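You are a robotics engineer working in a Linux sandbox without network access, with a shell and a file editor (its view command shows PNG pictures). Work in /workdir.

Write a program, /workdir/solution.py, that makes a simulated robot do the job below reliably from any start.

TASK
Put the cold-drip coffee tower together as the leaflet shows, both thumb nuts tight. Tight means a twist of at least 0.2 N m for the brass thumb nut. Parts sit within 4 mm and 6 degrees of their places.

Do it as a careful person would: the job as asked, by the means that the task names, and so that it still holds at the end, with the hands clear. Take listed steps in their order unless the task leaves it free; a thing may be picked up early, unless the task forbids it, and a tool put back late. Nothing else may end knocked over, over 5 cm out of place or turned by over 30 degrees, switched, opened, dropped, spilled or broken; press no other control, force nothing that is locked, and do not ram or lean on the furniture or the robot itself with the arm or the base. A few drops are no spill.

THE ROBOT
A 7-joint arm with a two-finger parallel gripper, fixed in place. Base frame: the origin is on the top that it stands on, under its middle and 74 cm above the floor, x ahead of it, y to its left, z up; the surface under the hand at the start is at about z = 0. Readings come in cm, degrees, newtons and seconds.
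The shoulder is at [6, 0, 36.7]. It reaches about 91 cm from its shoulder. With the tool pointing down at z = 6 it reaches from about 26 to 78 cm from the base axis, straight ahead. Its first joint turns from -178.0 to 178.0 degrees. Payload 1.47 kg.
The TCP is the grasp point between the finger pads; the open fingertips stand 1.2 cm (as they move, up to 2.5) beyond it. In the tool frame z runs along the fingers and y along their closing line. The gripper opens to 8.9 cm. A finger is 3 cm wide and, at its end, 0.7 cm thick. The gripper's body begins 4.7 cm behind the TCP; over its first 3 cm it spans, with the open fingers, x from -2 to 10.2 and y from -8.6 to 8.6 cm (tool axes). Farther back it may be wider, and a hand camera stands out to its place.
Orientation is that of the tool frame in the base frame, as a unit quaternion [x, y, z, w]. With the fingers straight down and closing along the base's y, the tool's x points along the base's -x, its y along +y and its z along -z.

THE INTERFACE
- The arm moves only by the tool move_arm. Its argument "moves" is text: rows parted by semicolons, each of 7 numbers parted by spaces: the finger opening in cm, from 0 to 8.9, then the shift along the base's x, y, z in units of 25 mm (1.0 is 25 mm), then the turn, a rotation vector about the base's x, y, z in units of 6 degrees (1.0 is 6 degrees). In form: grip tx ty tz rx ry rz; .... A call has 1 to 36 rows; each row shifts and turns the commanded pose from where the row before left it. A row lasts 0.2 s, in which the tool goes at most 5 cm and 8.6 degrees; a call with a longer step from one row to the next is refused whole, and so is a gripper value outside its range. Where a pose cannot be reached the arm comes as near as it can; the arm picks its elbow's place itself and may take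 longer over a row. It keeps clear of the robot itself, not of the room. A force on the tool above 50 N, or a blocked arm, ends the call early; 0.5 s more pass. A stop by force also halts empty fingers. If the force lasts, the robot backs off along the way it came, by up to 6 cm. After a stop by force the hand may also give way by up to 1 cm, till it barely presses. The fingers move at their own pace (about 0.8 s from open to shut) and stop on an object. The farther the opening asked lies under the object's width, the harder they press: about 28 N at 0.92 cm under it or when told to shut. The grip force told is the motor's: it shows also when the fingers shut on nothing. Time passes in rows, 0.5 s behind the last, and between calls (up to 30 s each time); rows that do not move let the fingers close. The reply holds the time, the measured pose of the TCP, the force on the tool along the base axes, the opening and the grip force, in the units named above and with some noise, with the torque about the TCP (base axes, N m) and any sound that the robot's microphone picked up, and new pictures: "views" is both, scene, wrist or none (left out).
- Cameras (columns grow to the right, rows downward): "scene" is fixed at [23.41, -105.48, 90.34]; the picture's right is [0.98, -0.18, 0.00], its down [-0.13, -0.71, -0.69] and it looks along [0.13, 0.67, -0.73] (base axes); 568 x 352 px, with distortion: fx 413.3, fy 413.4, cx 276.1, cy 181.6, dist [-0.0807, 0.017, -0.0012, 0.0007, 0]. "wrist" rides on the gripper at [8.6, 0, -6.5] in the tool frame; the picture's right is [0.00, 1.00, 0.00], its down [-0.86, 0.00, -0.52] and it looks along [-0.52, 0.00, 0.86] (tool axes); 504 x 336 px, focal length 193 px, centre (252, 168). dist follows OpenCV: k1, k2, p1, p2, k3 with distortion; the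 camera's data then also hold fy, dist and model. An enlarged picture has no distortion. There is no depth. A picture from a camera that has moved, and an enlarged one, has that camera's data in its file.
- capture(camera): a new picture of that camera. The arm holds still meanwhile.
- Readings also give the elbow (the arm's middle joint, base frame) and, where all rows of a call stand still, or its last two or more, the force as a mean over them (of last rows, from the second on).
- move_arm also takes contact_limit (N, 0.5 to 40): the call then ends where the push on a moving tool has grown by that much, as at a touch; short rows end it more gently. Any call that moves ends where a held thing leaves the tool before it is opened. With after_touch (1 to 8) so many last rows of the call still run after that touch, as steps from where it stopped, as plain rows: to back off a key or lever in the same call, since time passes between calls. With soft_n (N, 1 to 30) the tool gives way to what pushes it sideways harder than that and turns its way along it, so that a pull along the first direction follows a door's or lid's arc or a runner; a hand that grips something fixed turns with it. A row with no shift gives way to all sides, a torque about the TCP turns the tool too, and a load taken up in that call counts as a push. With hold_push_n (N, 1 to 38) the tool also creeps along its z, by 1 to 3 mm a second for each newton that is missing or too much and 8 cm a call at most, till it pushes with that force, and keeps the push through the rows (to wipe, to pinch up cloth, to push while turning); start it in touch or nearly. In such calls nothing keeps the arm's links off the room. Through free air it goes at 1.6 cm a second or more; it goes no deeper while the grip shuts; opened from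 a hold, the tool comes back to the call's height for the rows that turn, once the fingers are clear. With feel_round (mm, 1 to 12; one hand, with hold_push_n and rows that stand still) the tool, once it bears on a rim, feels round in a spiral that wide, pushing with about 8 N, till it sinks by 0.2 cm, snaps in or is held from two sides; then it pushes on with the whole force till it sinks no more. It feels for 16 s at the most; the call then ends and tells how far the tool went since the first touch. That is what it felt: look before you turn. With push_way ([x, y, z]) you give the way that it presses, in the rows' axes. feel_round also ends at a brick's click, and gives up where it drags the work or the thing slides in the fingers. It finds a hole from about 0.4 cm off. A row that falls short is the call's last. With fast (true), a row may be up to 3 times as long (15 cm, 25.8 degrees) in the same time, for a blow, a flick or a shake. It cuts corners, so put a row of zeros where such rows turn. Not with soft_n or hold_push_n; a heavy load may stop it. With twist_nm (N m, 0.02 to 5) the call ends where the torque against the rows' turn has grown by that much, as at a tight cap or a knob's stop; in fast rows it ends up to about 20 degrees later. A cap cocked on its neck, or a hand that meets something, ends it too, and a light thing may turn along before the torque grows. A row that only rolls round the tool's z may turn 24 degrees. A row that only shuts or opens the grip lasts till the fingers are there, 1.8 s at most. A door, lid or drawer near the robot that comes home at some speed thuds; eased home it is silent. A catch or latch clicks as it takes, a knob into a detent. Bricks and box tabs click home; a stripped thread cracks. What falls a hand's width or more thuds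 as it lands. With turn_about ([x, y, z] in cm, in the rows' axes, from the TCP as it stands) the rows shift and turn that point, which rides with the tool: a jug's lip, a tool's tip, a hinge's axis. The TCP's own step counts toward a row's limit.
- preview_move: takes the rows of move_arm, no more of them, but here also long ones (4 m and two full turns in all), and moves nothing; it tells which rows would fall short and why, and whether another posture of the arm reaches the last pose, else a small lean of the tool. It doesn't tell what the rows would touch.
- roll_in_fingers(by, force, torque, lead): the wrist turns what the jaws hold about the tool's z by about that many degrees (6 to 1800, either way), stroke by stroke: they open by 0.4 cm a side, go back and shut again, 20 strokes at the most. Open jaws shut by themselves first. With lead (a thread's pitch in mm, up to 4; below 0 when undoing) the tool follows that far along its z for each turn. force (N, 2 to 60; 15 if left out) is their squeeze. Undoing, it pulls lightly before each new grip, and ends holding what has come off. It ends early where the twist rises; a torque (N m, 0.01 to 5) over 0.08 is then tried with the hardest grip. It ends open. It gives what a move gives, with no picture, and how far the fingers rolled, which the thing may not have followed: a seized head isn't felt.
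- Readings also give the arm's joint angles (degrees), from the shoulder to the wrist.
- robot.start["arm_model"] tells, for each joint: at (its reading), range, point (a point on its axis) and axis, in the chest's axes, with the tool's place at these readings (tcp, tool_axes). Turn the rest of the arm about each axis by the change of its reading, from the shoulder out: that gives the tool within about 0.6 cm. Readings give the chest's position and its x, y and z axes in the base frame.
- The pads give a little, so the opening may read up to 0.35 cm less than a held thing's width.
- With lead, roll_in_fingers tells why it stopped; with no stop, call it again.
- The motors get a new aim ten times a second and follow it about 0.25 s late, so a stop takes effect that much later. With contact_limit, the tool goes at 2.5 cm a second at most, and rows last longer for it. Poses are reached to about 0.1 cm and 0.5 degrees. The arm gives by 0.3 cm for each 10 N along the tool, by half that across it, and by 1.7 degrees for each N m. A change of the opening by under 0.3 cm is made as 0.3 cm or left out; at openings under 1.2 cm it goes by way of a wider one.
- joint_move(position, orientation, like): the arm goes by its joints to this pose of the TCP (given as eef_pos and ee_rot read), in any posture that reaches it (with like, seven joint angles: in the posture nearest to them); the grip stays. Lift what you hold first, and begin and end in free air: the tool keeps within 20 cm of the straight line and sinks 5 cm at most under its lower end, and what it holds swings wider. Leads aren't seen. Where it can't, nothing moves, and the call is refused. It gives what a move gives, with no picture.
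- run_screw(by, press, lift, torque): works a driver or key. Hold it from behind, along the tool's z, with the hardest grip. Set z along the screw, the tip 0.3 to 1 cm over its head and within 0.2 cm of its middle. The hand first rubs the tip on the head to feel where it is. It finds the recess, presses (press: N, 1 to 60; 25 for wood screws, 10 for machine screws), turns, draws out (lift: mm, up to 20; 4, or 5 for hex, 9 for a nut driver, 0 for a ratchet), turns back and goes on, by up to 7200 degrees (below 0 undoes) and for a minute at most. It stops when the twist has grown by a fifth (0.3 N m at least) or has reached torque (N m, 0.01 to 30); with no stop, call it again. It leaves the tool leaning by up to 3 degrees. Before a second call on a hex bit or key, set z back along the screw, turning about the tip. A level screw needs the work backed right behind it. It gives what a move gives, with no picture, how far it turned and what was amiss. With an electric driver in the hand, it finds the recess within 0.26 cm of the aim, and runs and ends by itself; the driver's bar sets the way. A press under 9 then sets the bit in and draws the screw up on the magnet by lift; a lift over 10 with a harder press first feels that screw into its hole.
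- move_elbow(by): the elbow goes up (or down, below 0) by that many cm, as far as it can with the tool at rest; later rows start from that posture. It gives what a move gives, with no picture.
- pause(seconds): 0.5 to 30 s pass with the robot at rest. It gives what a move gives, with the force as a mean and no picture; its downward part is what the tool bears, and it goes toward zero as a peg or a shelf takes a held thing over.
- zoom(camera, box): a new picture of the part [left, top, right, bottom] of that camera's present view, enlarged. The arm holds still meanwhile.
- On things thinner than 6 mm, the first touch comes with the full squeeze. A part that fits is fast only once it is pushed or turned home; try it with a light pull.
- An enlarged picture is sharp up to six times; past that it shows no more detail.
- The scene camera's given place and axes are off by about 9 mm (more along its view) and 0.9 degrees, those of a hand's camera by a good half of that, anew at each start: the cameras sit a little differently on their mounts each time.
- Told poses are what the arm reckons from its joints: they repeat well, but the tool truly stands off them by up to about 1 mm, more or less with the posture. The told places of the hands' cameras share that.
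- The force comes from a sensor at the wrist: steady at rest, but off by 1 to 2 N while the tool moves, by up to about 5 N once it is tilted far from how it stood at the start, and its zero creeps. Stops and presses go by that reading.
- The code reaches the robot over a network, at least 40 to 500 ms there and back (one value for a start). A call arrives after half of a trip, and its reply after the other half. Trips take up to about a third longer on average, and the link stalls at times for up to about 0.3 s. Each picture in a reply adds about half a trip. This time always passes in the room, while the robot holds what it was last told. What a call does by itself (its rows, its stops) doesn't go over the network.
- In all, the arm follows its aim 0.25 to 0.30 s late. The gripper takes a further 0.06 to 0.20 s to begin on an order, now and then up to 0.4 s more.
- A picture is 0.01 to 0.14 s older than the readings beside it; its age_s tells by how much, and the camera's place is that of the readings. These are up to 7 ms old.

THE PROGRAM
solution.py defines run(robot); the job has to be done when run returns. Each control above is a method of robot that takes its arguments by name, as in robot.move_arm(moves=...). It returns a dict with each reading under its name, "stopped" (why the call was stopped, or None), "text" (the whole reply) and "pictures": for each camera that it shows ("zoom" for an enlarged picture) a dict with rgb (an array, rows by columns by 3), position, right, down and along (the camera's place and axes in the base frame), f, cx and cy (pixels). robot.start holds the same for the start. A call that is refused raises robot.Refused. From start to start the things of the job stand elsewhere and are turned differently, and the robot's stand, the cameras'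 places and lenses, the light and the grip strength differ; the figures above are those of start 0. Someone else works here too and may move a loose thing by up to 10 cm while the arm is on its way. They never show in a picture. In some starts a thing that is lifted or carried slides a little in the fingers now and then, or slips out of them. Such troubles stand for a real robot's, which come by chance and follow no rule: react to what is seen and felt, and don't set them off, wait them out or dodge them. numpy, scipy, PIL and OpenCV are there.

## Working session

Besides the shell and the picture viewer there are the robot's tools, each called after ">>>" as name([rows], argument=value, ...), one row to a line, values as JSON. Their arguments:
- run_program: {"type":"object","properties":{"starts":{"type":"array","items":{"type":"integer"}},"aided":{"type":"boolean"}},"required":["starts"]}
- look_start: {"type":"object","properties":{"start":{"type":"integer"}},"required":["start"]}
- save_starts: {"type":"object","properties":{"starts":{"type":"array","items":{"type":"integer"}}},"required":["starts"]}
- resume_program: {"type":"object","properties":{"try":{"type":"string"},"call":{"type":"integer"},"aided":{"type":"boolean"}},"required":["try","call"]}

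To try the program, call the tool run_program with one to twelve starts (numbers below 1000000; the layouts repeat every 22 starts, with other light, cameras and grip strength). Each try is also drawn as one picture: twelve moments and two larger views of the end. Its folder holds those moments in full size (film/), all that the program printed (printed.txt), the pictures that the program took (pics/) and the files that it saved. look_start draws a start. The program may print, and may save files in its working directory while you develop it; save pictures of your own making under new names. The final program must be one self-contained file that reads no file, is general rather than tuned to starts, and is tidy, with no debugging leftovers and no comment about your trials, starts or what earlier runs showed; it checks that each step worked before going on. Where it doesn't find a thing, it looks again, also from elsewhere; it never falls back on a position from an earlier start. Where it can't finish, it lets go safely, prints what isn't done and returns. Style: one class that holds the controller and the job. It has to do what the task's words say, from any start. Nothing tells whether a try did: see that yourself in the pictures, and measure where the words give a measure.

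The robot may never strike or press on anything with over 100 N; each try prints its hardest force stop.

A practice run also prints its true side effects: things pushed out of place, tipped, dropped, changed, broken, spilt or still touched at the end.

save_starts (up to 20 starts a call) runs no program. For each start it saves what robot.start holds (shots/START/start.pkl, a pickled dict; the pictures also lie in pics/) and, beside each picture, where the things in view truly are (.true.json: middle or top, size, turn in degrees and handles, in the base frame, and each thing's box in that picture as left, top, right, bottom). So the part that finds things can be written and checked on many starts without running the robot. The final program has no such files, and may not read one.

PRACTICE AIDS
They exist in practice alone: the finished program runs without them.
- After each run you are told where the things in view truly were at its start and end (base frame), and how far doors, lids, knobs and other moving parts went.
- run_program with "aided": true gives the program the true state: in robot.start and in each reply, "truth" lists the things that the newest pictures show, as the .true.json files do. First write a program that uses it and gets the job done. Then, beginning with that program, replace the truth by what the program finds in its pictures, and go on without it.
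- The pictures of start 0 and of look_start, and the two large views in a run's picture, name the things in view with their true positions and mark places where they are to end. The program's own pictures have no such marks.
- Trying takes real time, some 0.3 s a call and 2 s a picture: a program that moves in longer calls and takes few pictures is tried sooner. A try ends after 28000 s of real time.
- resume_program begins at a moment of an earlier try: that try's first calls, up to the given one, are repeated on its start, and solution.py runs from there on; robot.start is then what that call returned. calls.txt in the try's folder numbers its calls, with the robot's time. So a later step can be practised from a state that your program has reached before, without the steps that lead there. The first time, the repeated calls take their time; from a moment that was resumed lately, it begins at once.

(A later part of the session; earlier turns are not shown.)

```bash
cd /workdir && cat src/c_head.py src/c_motion.py src/c_vision.py src/c_find.py
```

```text
class TowerBuilder:
    """Puts the cold-drip tower together, seeing with the hand camera and feeling with the wrist."""

    def __init__(self, robot):
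        self.robot, self.reading = robot, robot.start
        self.aim, self.grip = self.tool, OPEN  # what the arm and the fingers were last told
        self.lens = LENS  # the camera's pose in the tool frame
        self.parts = {}  # the pose of each part that is not in the hand
        self.held = self.in_hand = None  # the name of the part in the hand, and its pose in the tool frame
        self.width = 0  # of the part in the hand, between the pads
        self.clutter = np.zeros((0, 3))  # points on things that are no part of the job
        self.yard = None  # the edges of the area in which the parts lay
        self.corner = None  # where the map of the table begins
        self.lost = None  # where a part that is missing was last
        self.failed = []  # grasps that did not work
        self.done = []

    # ---- moving

    def call(self, control, **arguments):
        """Work a control of the robot, and notice if the part in the hand has gone."""
        self.reading = getattr(self.robot, control)(**arguments)
        lag = twist_between(self.aim, self.tool)
        if self.reading["stopped"] or np.abs(lag / [1, 1, 1, 4, 4, 4]).max() > 0.3:
            self.aim = self.tool
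        elif control in ("move_arm", "joint_move"):
            self.aim = nudge(self.aim, 0.3 * lag)
        if self.held and self.reading["gripper_width"] < max(self.width - 0.7, 0.05):
            name, self.held, self.lost = self.held, None, self.tool @ self.in_hand
            raise Trouble(f"the {name} slipped out of the fingers")
        return self.reading

    @property
    def tool(self):
        return pose(self.reading["eef_pos"], Rotation.from_quat(self.reading["ee_rot"]).as_matrix())

    @property
    def load(self):
        return self.held and (self.held, self.in_hand)

    @property
    def joints(self):
        return np.array(self.reading["joint angles"])

    def rows(self, tools):
        twists = [twist_between(a, b) / [2.5, 2.5, 2.5, 6, 6, 6] for a, b in zip([self.aim, *tools], tools)]
        return "; ".join(" ".join(f"{value:.4f}" for value in (self.grip, *twist)) for twist in twists)

    def follow(self, tools, **options):
        """Lead the tool through poses. False if something stopped it."""
        for batch in np.array_split(tools, -(-len(tools) // 36)):
            moves, self.aim = self.rows(batch), batch[-1]
            if self.call("move_arm", moves=moves, **options)["stopped"]:
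                return False
        return True

    def can_follow(self, tools):
        """Whether the arm reaches these poses one after the other without a link touching anything."""
        joints = np.array(list(itertools.accumulate(tools, track, initial=self.joints)))
        return (arm_gap(joints, self.obstacles()).min() > 0.1
                and "would fall short" not in self.robot.preview_move(moves=self.rows(tools)))

    def line(self, goal, step):
        twist = twist_between(self.aim, goal)
        count = int(max(np.linalg.norm(twist[:3]) / step, np.linalg.norm(twist[3:]) / 5)) + 1
        return nudge(self.aim, np.outer(np.arange(1, count + 1) / count, twist))

    def slide(self, goal, step=2.0, **options):
        return self.follow(self.line(goal, step), **options)

    def shift(self, by, step=2.0, **options):
        return self.slide(pose(by) @ self.aim, step, **options)

        self.grip = float(np.clip(opening, 0, OPEN))
        self.follow([self.aim])

    def rest(self):
        self.call("pause", seconds=0.5)

    def obstacles(self, without=None):
        return np.concatenate([carry(at, skin(shape_of(name).solids, 0.7)) for name, at in self.parts.items()
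                               if name != without] + [self.clutter])

    def clearance(self, tools, opening, cloud, load=None):
        """At each tool pose: how near the hand and its load (name, pose in the hand) come to things, and to the table."""
        bodies = [(HAND_SOLIDS, np.eye(4)), (finger_solids(opening), ACROSS)]
        if load:
            bodies.append((shape_of(load[0]).solids, load[1]))
        local = carry(inverse(tools).astype(np.float32), np.concatenate([cloud, OWN_BODY]).astype(np.float32))
        which, index = np.nonzero((np.abs(local[..., 0]) < 19) & (np.abs(local[..., 1]) < 13)
                                  & (np.abs(local[..., 2] + 8) < 23))
        gap, height = np.full(len(tools), 9.0), np.full(len(tools), 9.0)
        for solids, frame in bodies:
            inner, up = carry(inverse(frame), local[which, index]), (tools @ frame)[:, 2]
            np.minimum.at(gap, which, np.minimum.reduce([depth_in(solid, inner) for solid in solids]))
            for x, z0, z1, hx, hy in solids:
                flank = np.abs(up[:, :2]) @ [hx, hy] if hy else hx * np.hypot(up[:, 0], up[:, 1])
                height = np.minimum(height, up[:, 3] + x * up[:, 0] + np.minimum(z0 * up[:, 2], z1 * up[:, 2]) - flank)
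        return gap, height

    def postures(self, tools, rise, cloud):
        """For each tool pose that is come to from straight above: what the best posture costs, and its joints up there."""
        arm = posture(tools[:, None], WRIST_ROLLS)
        joints, gap, play = arm.joints, 9, 90
        for height in np.linspace(0, rise, int(np.ceil(rise / 2.5)) + 1):
            joints = track(joints, raised(tools[:, None], height))
            gap, play = np.minimum(gap, arm_gap(joints, cloud)), np.minimum(play, joint_play(joints))
        spare = np.minimum(arm.spare, posture(raised(tools[:, None], rise), WRIST_ROLLS).spare)
        cost = ((arm.swivel / 25) ** 2 + (WRIST_ROLLS / 100) ** 2 + (arm.joints[..., 6] / 180) ** 2
                + lack(spare, 1.5) + 50 * lack(spare, 0.3) + 0.7 * lack(gap, 3) ** 2 + 15 * lack(gap, 0.8) + lack(play, 10) / 2)
        cost[(spare < 0.05) | (gap < 0.2) | (play < 1) | (arm.swivel > 45)] = np.inf
        return cost.min(axis=1), joints[np.arange(len(tools)), cost.argmin(axis=1)]

    def routes(self, start, goal):
        """Stations in polar terms for ways between two poses: plain ones first, then ones with chance detours."""
        plain = []
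        for z, (near, far), out in itertools.product(max(start[2], goal[2]) + np.arange(0, 45, 4),
                                                     ((0, 99), (30, 66), (38, 54)), (0, 5)):
            if z < max(54, start[2] + 1, goal[2] + 1) and (not out or start[0] < 30):
                plain.append([start + [out, 0, 0.5, 0, 0, 0]] * (out > 0)
                             + [np.r_[np.clip(end[0], near, far), end[1], z, end[3:]] for end in (start, goal)])
        yield plain
        chance = np.random.default_rng(0)
        for _ in range(4):
            detours = chance.normal(size=(40, 2, 6)) * [5, 8, 4, 8, 8, 15] + [0, 0, 6, 0, 0, 0]
            yield [[start + a, *plain[chance.integers(len(plain))][-2:], goal + b] for a, b in detours]

    def ways_to(self, goal):
        """Stations of the joints that lead to a posture well clear of everything, the shortest way first."""
        cloud, opening = self.obstacles(), self.reading["gripper_width"]
        for routes in self.routes(to_polar(self.tool), to_polar(arm_frames(goal)[-1])):
            cost, joints = self.postures(from_polar(np.concatenate(routes)), 0, cloud)
            ways, rated = [[self.joints, goal]], []
            for own in np.split(np.arange(len(cost)), np.cumsum([len(route) for route in routes])[:-1]):
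                if np.isfinite(cost[own]).all():
                    ways.append(without_repeats([self.joints, *joints[own], goal]))
            for way in sorted(ways, key=lambda way: len(sweep(way, 3))):
                joints = sweep(way, 3)
                if len(rated) > 1 and len(joints) > min(cost for cost, _ in rated):
                    break
                gap = np.min([*self.clearance(arm_frames(joints)[-1], opening, cloud, self.load), arm_gap(joints, cloud)], axis=0)
                if gap[1:].min() > min(0.8, gap[0], gap[-1]) - 0.1 and joint_play(joints[1:]).min() > 0:
                    ease = np.minimum(np.arange(len(gap)), np.arange(len(gap))[::-1])
                    wanted = np.minimum(3.5, min(gap[0], gap[-1]) + ease)
                    rated.append((len(joints) + 3 * (lack(gap, wanted) ** 2).sum(), way))
            yield from (way for _, way in sorted(rated, key=lambda pair: pair[0]))

    def go(self, way):
        """Take the joints through stations, in legs so short that the robot has no cause to choose another way."""
        for joints in sweep(way, 70)[1:]:
            self.aim = arm_frames(joints)[-1]
            if self.call("joint_move", position=self.aim[:3, 3].tolist(), like=joints.tolist(),
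                         orientation=Rotation.from_matrix(self.aim[:3, :3]).as_quat().tolist())["stopped"]:
                self.shift(2 * EZ)
                raise Trouble("the arm was stopped on its way")

    def reach(self, tool, rise=0):
        """Go through free air to a height over a pose, ready to come down to it. False if there is no way."""
        cost, joints = self.postures(tool[None], rise, self.obstacles())
        for refusals in range(4 * bool(np.isfinite(cost[0]))):
            if (way := next(itertools.islice(self.ways_to(joints[0]), refusals, None), None)) is None:
                break
            try:
                self.go(way)
                return True
            except self.robot.Refused:
                self.aim = self.tool
        return False

    def travel(self, tool, rise):
        if not self.reach(tool, rise):
            raise Trouble("there is no free way for the arm")

    # ---- measuring parts in the hand camera's pictures

    def as_view(self, picture):
        axes = Rotation.from_matrix(np.c_[picture["right"], picture["down"], picture["along"]]).as_matrix()
        return Record(image=picture["rgb"].astype(np.float32), tool=pose(picture["position"], axes) @ inverse(LENS),
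                      f=picture["f"], centre=np.array([picture["cx"], picture["cy"]]), fields={},
                      size=np.array(picture["rgb"].shape[1::-1]), opening=self.reading["gripper_width"], held=self.load)

    def foresee(self, tool):
        """The view, without its image, that the camera would have with the hand at a pose."""
        return Record(tool=tool, f=WIDE_F, centre=WIDE_SIZE / 2, size=WIDE_SIZE, opening=self.reading["gripper_width"],
                      held=self.load)

    def eye(self, view):
        return (view.tool @ self.lens)[:3, 3]

    def project(self, view, points):
        local = carry(inverse(view.tool @ self.lens), points)
        return view.centre + view.f * local[..., :2] / np.maximum(local[..., 2:], 0.5)

    def pixels_per_cm(self, view, point):
        return view.f / max(carry(inverse(view.tool @ self.lens), [point])[0, 2], 1.0)

    def shown(self, view, points, name=None, place=None):
        """Which of the points, on the named part at that place, lie in the picture with nothing before them."""
        blockers = [(finger_solids(view.opening), view.tool @ ACROSS, 0.12), (HAND_SOLIDS[:1], view.tool, 0.12)]
        if name:
            blockers.append((shape_of(name).opaque, place, -0.04))
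        if view.held and view.held[0] != name:
            blockers.append((shape_of(view.held[0]).solids, view.tool @ view.held[1], 0.25))
        blockers += [(shape_of(other).opaque, at, -0.04) for other, at in self.parts.items()
                     if other != name and np.linalg.norm((at[:3, 3] - points[0])[:2]) < 25]
        pixels, lifted = self.project(view, points), points + 0.2 * unit(self.eye(view) - points)
        free = ((pixels > 3) & (pixels < view.size - 3)).all(axis=1)
        for solids, frame, grow in blockers:
            local = carry(inverse(frame), np.vstack([lifted[free], self.eye(view)]))
            hidden = np.zeros(len(local) - 1, bool)
            for solid in solids:
                hidden |= hidden_by(solid, local[:-1], local[-1], grow)
            free[free] = ~hidden
        return free

    def edges(self, name, place, view, spacing):
        """A part's edge points that a view shows: in the room, in the picture, and their normals there."""
        points, ways = outline(shape_of(name), carry(inverse(place), [self.eye(view)])[0], spacing)
        points, ways = carry(place, points), ways @ place[:3, :3].T
        keep = self.shown(view, points, name, place)
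        points, ways = points[keep], ways[keep]
        pixels = self.project(view, points)
        tangent = unit(self.project(view, points + 0.01 * ways) - pixels)
        return points, pixels, tangent[:, ::-1] * [1, -1]

    def search(self, name, places, shifts, views, step):
        """Of all places, each moved by every shift: the one whose edges match the views best."""
        best = (-np.inf, places[0])
        for place in places:
            total, count = np.zeros(len(shifts)), 10
            for view in views:
                points, _, normals = self.edges(name, place, view, 0.6)
                if len(points):
                    blur = max(0.8, round(1.2 * step * self.pixels_per_cm(view, places[0][:3, 3])) / 2)
                    if blur not in view.fields:
                        view.fields[blur] = edge_field(view.image, blur)
                    field = sample(view.fields[blur], self.project(view, points + shifts[:, None]))
                    doubled = np.c_[normals[:, 0] ** 2 - normals[:, 1] ** 2, 2 * normals.prod(axis=1)]
                    total, count = total + np.einsum("snk,nk->s", field, doubled), count + len(points)
            if total.max() / count > best[0]:
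                best = (total.max() / count, pose(shifts[total.argmax()]) @ place)
        return best[1]

    def refine(self, name, start, views, freedom, with_lens=False, slack=(0.12, 0.06, 0.03), hold=0.0):
        """Slide a part along the twists in freedom till its edges lie on those in the views.

        Gives the place and the share of its edges that were found. With with_lens, the camera's seat
        on the hand is fitted along with it. hold: so many edge points' worth of pull back to the start.
        """
        place, gone = start, np.zeros(len(freedom) + 6 * with_lens)
        arms = skin(shape_of(name).solids, 1.5) @ start[:3, :3].T
        moves = freedom[:, None, :3] + np.radians(np.cross(freedom[:, None, 3:], arms))
        levers = np.r_[np.linalg.norm(moves, axis=2).mean(axis=1), np.zeros(6 * with_lens)]
        for width in slack:
            terms = []
            for view in views:
                points, pixels, normals = self.edges(name, place, view, 0.2)
                if len(points) < 8:
                    continue
                scale = view.f / carry(inverse(view.tool @ self.lens), points)[:, 2]
                spread = np.maximum(width * scale, 0.6)
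                offsets, clear = edge_peaks(view.image, pixels, normals, np.ceil(2.5 * spread.max()),
                                            max(3, 0.22 * np.median(scale)))
                pull = np.stack([((self.project(view, points + 0.01 * axis) - pixels) * normals).sum(axis=1) / 0.01
                                 for axis in np.eye(3)], axis=1)
                slopes = np.c_[pull, np.radians(np.cross(points - place[:3, 3], pull))] @ freedom.T
                if with_lens:
                    axes = view.tool[:3, :3]
                    slopes = np.c_[slopes, -pull @ axes, -np.radians(np.cross(points - self.eye(view), pull)) @ axes]
                terms.append((slopes / spread[:, None], offsets / spread[:, None], clear))
            if not terms:
                return place, 0.0
            change, stiffness = 0 * gone, hold * (levers / width) ** 2
            for _ in range(8):
                normal, push, found = np.diag(0.05 + stiffness), -stiffness * gone, []
                for slopes, offsets, clear in terms:
                    votes = clear * np.exp(-0.5 * (offsets - (slopes @ change)[:, None]) ** 2)
                    mass = votes.sum(axis=1)
                    weight = mass / (mass + 0.15)
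                    normal = normal + slopes.T @ (slopes * weight[:, None])
                    push = push + slopes.T @ (weight * (votes * offsets).sum(axis=1) / (mass + 1e-9))
                    found.append(votes.max(axis=1))
                change = np.linalg.solve(normal, push)
            place, gone = nudge(place, change[:len(freedom)] @ freedom), gone + change
            if with_lens:
                self.lens = nudge(self.lens, change[len(freedom):])
        found = np.concatenate(found)
        return place, float(np.minimum(2 * found, 1).sum() / (len(found) + 5))

    # ---- finding things on the table

    def flatten(self, view, image, z):
        """A view's image laid on the level plane at height z, in the map's cells, and which cells it covers."""
        covered = np.ones(image.shape[:2], np.float32)
        for x, z0, z1, hx, hy in finger_solids(view.opening):
            corners = list(itertools.product((x - hx - 0.2, x + hx + 0.2), (-hy - 0.3, hy + 0.3), (z0, z1 + 0.3)))
            if z1 > -3:
                pixels = self.project(view, carry(view.tool @ ACROSS, corners))
                cv2.fillConvexPoly(covered, cv2.convexHull(pixels.astype(np.int32)), 0)
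        camera = np.array([[view.f, 0, view.centre[0] - 0.5], [0, view.f, view.centre[1] - 0.5], [0, 0, 1]])
        cells = np.array([[CELL, 0, self.corner[0]], [0, CELL, self.corner[1]], [0, 0, z], [0, 0, 1]])
        warp = dict(M=camera @ inverse(view.tool @ self.lens)[:3] @ cells, dsize=(MAP_SIZE, MAP_SIZE),
                    flags=cv2.INTER_LINEAR | cv2.WARP_INVERSE_MAP)
        eye, (rows, columns) = self.eye(view), np.ogrid[:MAP_SIZE, :MAP_SIZE]
        near = np.hypot(self.corner[0] + CELL * columns - eye[0], self.corner[1] + CELL * rows - eye[1])
        return (cv2.warpPerspective(image, borderMode=cv2.BORDER_REPLICATE, **warp),
                (cv2.warpPerspective(covered, **warp) > 0.99) & (near < 1.3 * (eye[2] - z)))

    def edge_map(self, views, z, maps):
        """The edges that the views agree on at height z; maps keeps those worked out before."""
        if z not in maps:
            flat = [self.flatten(view, view.image, z) for view in views]
            maps[z] = (sum(edge_field(image, 0.8, 2.5) * covered[..., None] for image, covered in flat)
                       / sum((covered for _, covered in flat), 0.7)[..., None]).astype(np.float32)
        return maps[z]

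    def spots(self, name, yaws, views, maps):
        """Where on the table the level edges of an upright part match best."""
        points, ways = outline(shape_of(name), 1000 * EZ, 0.2)
        keep = (np.abs(ways[:, 2]) < 0.8) & (points[:, 2] < 10)
        points, ways, levels = points[keep], ways[keep], np.round(points[keep, 2] / 0.7) * 0.7
        half = int(np.linalg.norm(points[:, :2], axis=1).max() / CELL) + 2
        scores = np.zeros((len(yaws), MAP_SIZE, MAP_SIZE), np.float32)
        for score, yaw in zip(scores, yaws):
            cells = np.round(carry(turn(EZ, yaw), points)[:, 1::-1] / CELL).astype(int) + half
            doubled = 2 * (np.arctan2(ways[:, 1], ways[:, 0]) + np.radians(yaw + 90))
            for z in np.unique(levels):
                for channel, weights in enumerate((np.cos(doubled), np.sin(doubled))):
                    kernel = np.zeros((2 * half + 1, 2 * half + 1), np.float32)
                    np.add.at(kernel, tuple(cells[levels == z].T), weights[levels == z] / len(points))
                    score += cv2.filter2D(self.edge_map(views, z, maps)[..., channel], -1, kernel)
        return [pose([*(self.corner + CELL * np.array([column, row])), 0])
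                @ turn(EZ, yaws[scores[:, row, column].argmax()]) for row, column in highest(scores.max(axis=0), 8)]

    def tint(self, name, place, views):
        """A part's colour against the grey table round it: lightness, red over green, blue over green (logs)."""
        model = shape_of(name)
        points = carry(place, skin(model.solids, 0.7) * [0.7, 0.7, 1])
        reach = np.linalg.norm((points - points.mean(axis=0))[:, :2], axis=1).max() / 0.7
        around = np.concatenate([(reach + out) * circle(24) for out in (1, 2.5, 4)]) + points.mean(axis=0) * [1, 1, 0]
        tints = []
        for view in views:
            inner, outer = points[self.shown(view, points, name, place)], around[self.shown(view, around)]
            if len(inner) > len(points) / 8 and len(outer) > 12:
                own, table = (np.log(sample(view.image, self.project(view, p)) + 5) @ TINT_AXES for p in (inner, outer))
                greyest = np.argsort(np.linalg.norm(table[:, 1:] - [-0.1, 0.03], axis=1))[:len(table) // 2]
                tints.append(np.median(own, axis=0) - np.median(table[greyest], axis=0))
        return np.median(tints, axis=0) if tints else np.full(3, 9.0)

    def valve_spots(self, views):
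        """Places for the valve, lying or leaning, with its knob at a brass patch that no other part explains."""
        cells = self.corner + CELL * np.moveaxis(np.indices((MAP_SIZE, MAP_SIZE))[::-1], 0, -1)
        tints = [np.log(view.image + 5) @ TINT_AXES for view in views]
        brass = [np.clip(-t[..., 2] - 2 * np.abs(t[..., 1] - 0.12), 0, 0.3).astype(np.float32) for t in tints]
        for height in (1.1, 2.6, 4.1, 5.6):
            flat = [self.flatten(view, image, height) for view, image in zip(views, brass)]
            agreed = sum(image * covered for image, covered in flat) / sum((covered for _, covered in flat), 0.7)
            agreed = cv2.GaussianBlur(agreed, (0, 0), 1.5) - cv2.GaussianBlur(agreed, (0, 0), 5)
            for name, at in self.parts.items():
                if name in ("stand", "cup", "nut 1", "nut 2"):
                    local = carry(inverse(at), np.dstack([cells, 0 * agreed + 1]))
                    agreed[depth_in(shape_of(name).solids[1], local * [1, 1, 2.7 if name == "cup" else 1]) < 0.7] = 0
            for peak in highest(agreed, 5 if height < 2 else 2):
                knob = pose([*cells[tuple(peak)], height])
                tilt = turn(EY, np.degrees(np.arccos((height - 0.15) / 7.9))) @ pose(-7.9 * EZ)
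                nearest = sorted(views, key=lambda view: np.linalg.norm(self.eye(view) - knob[:3, 3]))[:5]
                yield self.search("valve", knob @ turn(EZ, np.arange(0, 360, 7.5)) @ tilt,
                                  grid((EX, 0.6, 0.3), (EY, 0.6, 0.3)), nearest, 0.3)

    def find(self, name, views, maps):
        """Where the views show a loose part, or None."""
        part, best, found = kind_of(name), 0.49, None
        if name == "valve":
            places = self.valve_spots(views)
        else:
            places = self.spots(name, np.arange(0, part.period, 6) if part.period else [0], views, maps)
        for place in places:
            place, share = self.refine(name, place, views, self.freedom(name, place), slack=(0.3, 0.12))
            taken = any(depth_in(solid, carry(inverse(at) @ place, [[0, 0, 0.6]]))[0] < 0.5
                        for other, at in self.parts.items() if name not in ("valve", "holder") and other != name
                        for solid in shape_of(other).solids)
            if share > best and not taken:
                odd = np.linalg.norm((self.tint(name, place, views) - part.tint) * [0.45, 1, 0.8])
                score = share - 2 * max(odd - 0.12 - 0.25 * np.linalg.norm(part.tint[1:]), 0)
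                if score > best:
                    best, found = score, place
        return found

    def freedom(self, name, place):
        """The twists along which a part that rests on something is fitted."""
        if name == "valve":
            return np.r_[np.eye(6)[:2], np.c_[np.zeros((2, 3)), place[:3, :2].T]]
        return LEVEL if kind_of(name).period else LEVEL[:2]

    def find_stand(self, views, with_lens):
        """Find the stand by its ring and its posts; with_lens, fit the camera's seat on the hand to it."""
        lens = self.lens
        for spot in self.spots("stand", [0], views, {}):
            nearest = sorted(views, key=lambda view: np.linalg.norm(self.eye(view) - spot[:3, 3]))[:4]
            place = self.search("stand", spot @ turn(EZ, np.arange(0, 180, 5)),
                                grid((EX, 1.2, 0.4), (EY, 1.2, 0.4)), nearest, 0.4)
            place, share = self.refine("stand", place, views, LEVEL, with_lens, (0.6, 0.6, 0.3, 0.15, 0.08))
            if share > 0.65 and np.linalg.norm((self.lens - LENS)[:3, 3]) < 3:
                return place
            self.lens = lens
        return None

    def find_clutter(self, views):
        """Points on whatever else stands about: the heights at which the views agree on its pattern."""
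        heights, agreement = np.arange(0, 30, 0.7), []
        greys = [view.image.mean(axis=2) for view in views]
        for z in heights:
            total = squares = count = 0
            for view, grey in zip(views, greys):
                image, covered = self.flatten(view, grey, z)
                pattern = cv2.GaussianBlur(image, (0, 0), 0.7) - cv2.GaussianBlur(image, (0, 0), 2)
                pattern *= covered / np.sqrt(cv2.GaussianBlur(pattern ** 2, (0, 0), 2) + 2.5 ** 2)
                total, squares, count = total + pattern, squares + pattern ** 2, count + covered
            agreement.append(cv2.GaussianBlur((total ** 2 - squares) / (count * (count - 1) + 4), (0, 0), 2))
        height = heights[np.argmax(agreement, axis=0)]
        smooth = ndimage.maximum_filter(height, 3) - ndimage.minimum_filter(height, 3) < 3
        patches, _ = ndimage.label((np.max(agreement, axis=0) > 0.27) & smooth)
        keep = (patches > 0) & (np.bincount(patches.ravel())[patches] > 60) & (height > 2)
        rows, columns = 3 * np.argwhere(keep[::3, ::3]).T
        points = np.c_[self.corner + CELL * np.c_[columns, rows], height[rows, columns]]
        known = np.concatenate([self.obstacles(), OWN_BODY])
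        return points[cKDTree(known[:, :2]).query(points[:, :2])[0] > 3.5]
```

```bash
cd /workdir && cat src/c_look.py src/c_plan.py
```

```text
    # ---- looking

    def look(self):
        return self.as_view(self.robot.capture(camera="wrist")["pictures"]["wrist"])

    def close_up(self, points, margin=0.8):
        """An enlarged picture of what lies round the points."""
        wide = self.foresee(self.tool)
        pixels = self.project(wide, points).clip(0, WIDE_SIZE)
        span = np.ptp(pixels, axis=0) + 2 * margin * self.pixels_per_cm(wide, np.mean(points, axis=0))
        size = np.clip(np.ceil((span / [3, 2]).max()), 28, 168) * np.array([3, 2])
        corner = np.clip((pixels.min(axis=0) + pixels.max(axis=0) - size) / 2, 0, WIDE_SIZE - size)
        box = [int(value) for value in (*corner, *(corner + size))]
        return self.as_view(self.robot.zoom(camera="wrist", box=box)["pictures"]["zoom"])

    def view_of(self, name, place, margin=0.8):
        return self.close_up(carry(place, skin(shape_of(name).solids, 1.5)), margin)

    def with_room(self, tool):
        """Poses at and over the given one at which the hand stands well clear, the lowest first."""
        tools = raised(tool, np.arange(0, 27, 2))
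        gap = np.minimum(*self.clearance(tools, self.reading["gripper_width"], self.obstacles(), self.load))
        return tools[(gap > 2) & (posture(tools).spare > 0.5)]

    def visit(self, tool):
        """Go to a pose to look from, or as little above it as leaves room. False if the arm can't."""
        arrived = any(self.reach(free) for free in self.with_room(tool)[:4:3])
        self.rest()
        return arrived

    def stations_for(self, point, tool):
        """Poses beside the tool's, or else upright ones, from which the camera has a free view of a point; best first."""
        radius, bearing, height = to_polar(pose(point))[:3]
        rated = []
        for over in [tool, *from_polar([(radius, bearing, height + 9, 0, 0, spin) for spin in (0, 90, -90)])]:
            ahead, aside = over[:3, :2].T * [1, 1, 0]
            for shift, cost in ((-6 * ahead, 0), (10 * aside, 4), (-10 * aside, 4)):
                for station in self.with_room(pose(shift) @ over)[:1]:
                    view = self.foresee(station)
                    if self.shown(view, point + 0.3 * EZ + circle(6)).all():
                        rated.append((cost + np.linalg.norm(self.eye(view) - point) + 12 * (over is not tool), station))
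        return [station for _, station in sorted(rated, key=lambda pair: pair[0])[:4]]

    def look_from(self, stations):
        """A wide picture from each station (in polar terms) that the arm can get to."""
        return [self.look() for station in stations if self.visit(from_polar(station))]

    def look_round(self, place, spread, height=34):
        """Wide pictures of a place from four sides."""
        radius, bearing = to_polar(place)[:2]
        return self.look_from([(np.clip(radius + out * spread - 2, 34, 74),
                                bearing + np.degrees(aside * spread / max(radius, 30)),
                                height, 0, -np.clip(radius - 20, 0, 35), 0) for out, aside in ((-1, 0), (0, 1), (1, 0), (0, -1))])

    def survey(self):
        """Find the stand, the loose parts and what else is in the way."""
        scene = self.robot.start["pictures"]["scene"]
        gaze = scene["position"] - scene["along"] * scene["position"][2] / scene["along"][2]
        bearing, side = to_polar(pose(gaze))[1], np.sign(np.cross(gaze, scene["position"])[2])
        self.corner = gaze[:2] - CELL * MAP_SIZE / 2
        self.leave_start()
        rounds = ([(radius, bearing + side * aside, 38, 0, -lean, spin) for radius, aside, lean, spin in stations]
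                  for stations in SURVEY_ROUNDS)
        views = []
        for stations in rounds:
            views += self.look_from(stations)
            if "stand" not in self.parts:
                if (stand := self.find_stand(views, with_lens=True)) is None:
                    continue
                self.parts["stand"], self.corner = stand, stand[:2, 3] - CELL * MAP_SIZE / 2
                views += self.calibrate(views)
            maps = {}
            for name in sorted(set(STEPS) - set(self.parts) | {"holder"}, key=lambda name: (name == "valve", name)):
                if (place := self.find(name, views, maps)) is not None:
                    self.parts[name] = place
            if set(STEPS) < set(self.parts):
                break
        if "stand" not in self.parts:
            raise Trouble("the stand was not found")
        self.yard = ConvexHull(self.obstacles()[:, :2]).equations
        self.clutter = self.find_clutter(views)

    def leave_start(self):
        """Rise over whatever may stand about, and unwind the wrist."""
        radius, bearing, height, _, _, spin = to_polar(self.tool)
        spin = (spin + self.joints[6] + 180) % 360 - 180 - self.joints[6]
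        for share in (1, 0.5, 0):
            self.slide(from_polar([radius, bearing, max(height, 40), 0, 0, share * spin]))

    def calibrate(self, earlier):
        """Look at the stand from three sides, and fit its place and the camera's seat to all views."""
        radius, bearing = to_polar(self.parts["stand"])[:2]
        wide, close = [], []
        for spin in (0, -120, 120):
            wide += self.look_from([(radius, bearing, 31, 0, 0, spin)])
            close.append(self.view_of("stand", self.parts["stand"]))
        self.parts["stand"], _ = self.refine("stand", self.parts["stand"], earlier + wide + close, LEVEL, True,
                                             (0.3, 0.15, 0.08, 0.04, 0.03))
        return wide

    def inspect(self, name, around=None):
        """Measure a part that rests on something from close by, and give the view. None if it is not where it was."""
        place = self.parts[name]
        self.rest()
        points = carry(place, skin(shape_of(name).solids, 1.5))
        view = self.close_up(points if around is None else points[np.linalg.norm(points - around, axis=1) < 12], 1.8)
        fitted, share = self.refine(name, place, [view], self.freedom(name, place), hold=2)
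        if share < 0.75:
            turns = (0, -3, 3, -6, 6) if name == "valve" or kind_of(name).period else [0]
            near = self.search(name, nudge(place, np.outer(turns, LEVEL[2])), grid((EX, 1.2, 0.1), (EY, 1.2, 0.1)), [view], 0.15)
            near, better = self.refine(name, near, [view], self.freedom(name, near), hold=2)
            if better > share + 0.1:
                fitted, share = near, better
        if share < 0.55:
            return None
        self.parts[name] = fitted
        return view

    def relocate(self, name, near):
        """Find a part that has gone from a place, looking from more and more sides."""
        self.parts.pop(name, None)
        self.lost, views = near, []
        for spread in (7, 16, 28):
            views += self.look_round(near, spread)
            if views and (place := self.find(name, views, {})) is not None:
                self.parts[name] = place
                return
        raise Trouble(f"the {name} was not found")

    def find_tower(self):
        """Find the tower anew by its topmost shelf or its stand, and take the rest to have moved along."""
        tower = {name: self.parts[name] for name in ["stand", *self.done]}
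        top = [name for name in tower if kind_of(name).period][-1]
        views, loose = self.look_round(tower[top], 10, 46), {name: at for name, at in self.parts.items() if name not in tower}
        self.parts = dict(loose)
        place = self.search(top, nudge(tower[top], np.outer(np.arange(-40, 41, 4), LEVEL[2])),
                            grid((EX, 12, 0.5), (EY, 12, 0.5)), views, 0.5)
        place, share = self.refine(top, place, views, LEVEL, slack=(0.4, 0.2, 0.1))
        moved = place @ inverse(tower[top]) if share > 0.5 else np.eye(4)
        self.parts.update({name: moved @ at for name, at in tower.items()})

    def review(self, name):
        """Measure in all directions a part that should be in the tower. False if it is not to be seen there."""
        seat, freedom = self.parts[name], np.eye(6)[:6 if kind_of(name).period else 5]
        for station in [None, *self.stations_for(carry(seat, [shape_of(name).height * EZ])[0], self.tool)[:3]]:
            if station is None or self.visit(station):
                self.rest()
                view = self.view_of(name, seat)
                place, share = self.refine(name, seat, [view], freedom, slack=(0.2, 0.12, 0.06, 0.03), hold=0.5)
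                if share < 0.55:
                    view = self.view_of(name, raised(seat, kind_of(name).entry / 2), 1 + kind_of(name).entry / 2)
                    place = self.search(name, [seat], np.outer(np.arange(0, kind_of(name).entry + 0.3, 0.1), EZ), [view], 0.2)
                    place, share = self.refine(name, place, [view], freedom, slack=(0.4, 0.2, 0.12, 0.06, 0.03), hold=0.2)
                if share > 0.55:
                    self.parts[name] = place
                    if self.in_seat(name, kind_of(name).thread):
                        return True
        return self.parts[name] is not seat

    def measure_held(self, standing=False):
        """Measure how the part sits in the hand, and give its place; standing: it has not been lifted yet."""
        self.rest()
        view = self.view_of(self.held, self.tool @ self.in_hand, 1.5)
        place, (x, y, z) = view.tool @ self.in_hand, view.tool[:3, :3].T
        if standing:
            fitted, share = self.refine(self.held, place, [view], self.freedom(self.held, place), hold=1)
        else:
            pads = view.tool @ pose(1.5 * EZ)
            rocking = np.r_[np.radians(np.cross(y, (place - pads)[:3, 3])), y]
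            freedom = np.array([[*x, 0, 0, 0], [*y, 0, 0, 0], [*z, 0, 0, 0], rocking])
            fitted, share = self.refine(self.held, place, [view], freedom, hold=1)
            if share < 0.65:
                view = self.view_of(self.held, raised(place, -1.3), 2.5)
                rocked = pads @ turn(EY, np.arange(-36, 37, 3)) @ inverse(pads) @ place
                slides = grid((x, 2, 0.15), (z, 2.4, 0.15)) - 1.3 * (EZ - y[2] * y)
                slid = self.search(self.held, rocked, slides, [view], 0.15)
                slid, better = self.refine(self.held, slid, [view], freedom, hold=1)
                if better > share + 0.15:
                    fitted, share = slid, better
        if share > 0.45:
            self.in_hand = inverse(view.tool) @ fitted
        return view.tool @ self.in_hand

    # ---- choosing grasps

    def strain(self, name, tools, width, opening, rises):
        """What speaks against working at each tool pose, to be come to from straight above; inf where it can't be."""
        cloud, cost = self.obstacles(without=name), np.full(len(tools), np.inf)
        height = np.minimum(*(self.clearance(tools, gape, cloud[:0])[1] for gape in (width, opening)))
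        left, gap = np.flatnonzero((height > 0) & (posture(tools).spare > 0.05)), np.full(len(tools), 9.0)
        for rise in rises:
            gap[left] = np.minimum(gap[left], self.clearance(raised(tools[left], rise), opening, cloud)[0])
            left = left[gap[left] > -0.05]
        if len(left):
            bulk = carry(tools[left], [[10, 0, -8], [0, 7, -6], [0, -7, -6], [0, 0, -15], [0, 0, -25]])
            astray = lack(0.3 * bulk[..., 2], self.outside(bulk)).max(axis=1)
            cost[left] = (self.postures(tools[left], max(rises), cloud)[0] + astray / 5 + 100 * lack(height[left], 0.12)
                          + 1.5 * lack(gap[left], 2) ** 2 + 60 * lack(gap[left], 0.3))
        return cost

    def outside(self, points):
        """How far points lie outside of the area in which the parts were found."""
        return (points[..., :2] @ self.yard[:, :2].T + self.yard[:, 2]).max(axis=-1)

    def choose_grasp(self, name, targets, rises):
        """The best way to take a part to one of targets: its cost, the grip, and the tool's pose for taking it."""
        best, places = Record(cost=np.inf), self.parts[name] @ turns_of(name)
        for grip in grips_for(name):
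            if grip.cost >= best.cost:
                break
            tools = places @ grip.pose
            taking = grip.cost + self.strain(name, tools, grip.width, grip.width + 0.9, (0, HOVER / 2, HOVER))
            for tool in self.failed:
                taking += 4 * (np.abs(tools - tool)[:, :3] * [4, 4, 4, 0.5] < 1).all(axis=(1, 2))
            if taking.min() < best.cost:
                cost = taking.min() + self.strain(name, targets @ grip.pose, grip.width, grip.width + 1.2, rises).min()
                if cost < best.cost:
                    best = Record(cost=cost, grip=grip, tool=tools[taking.argmin()])
        return best

    def choose_place(self, places, rises):
        """Of places for the held part, the one that suits its grip best."""
        cost = self.strain(self.held, places @ inverse(self.in_hand), self.width, self.width + 1.2, rises)
        if not np.isfinite(cost.min()):
            raise Trouble(f"the {self.held} can't be set down as it is held")
        return places[cost.argmin()]

    def free_places(self, name, near):
        """Places on the table, between the parts and well within reach, where a part may be put down."""
        spots = self.parts["stand"][:3, 3] * [1, 1, 0] + grid((EX, 44, 2), (EY, 44, 2))
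        radius = np.linalg.norm((spots - SHOULDER)[:, :2], axis=1)
        spots = spots[(radius > 30) & (radius < 66) & (self.outside(spots) < 0)]
        rest = VALVE_LYING if name == "valve" else np.eye(4)
        body = carry(rest, skin(shape_of(name).solids, 1.5)) * [1, 1, 0]
        centre = (body.max(axis=0) + body.min(axis=0)) / 2
        places = (pose(spots)[:, None] @ turn(EZ, np.arange(0, 360, 15)) @ pose(-centre)).reshape(-1, 4, 4)
        feet = carry(places, np.unique(body.round(1), axis=0))
        cloud = np.concatenate([self.obstacles(without=name), OWN_BODY])
        room = cKDTree(cloud[:, :2]).query(feet[..., :2], distance_upper_bound=7)[0].min(axis=1).clip(0, 7)
        room -= 2 * lack(1, self.outside(feet).max(axis=1)) + np.linalg.norm((places - near)[:, :2, 3], axis=1) / 30
        return places[np.argsort(-room)[:180:2]] @ rest
```

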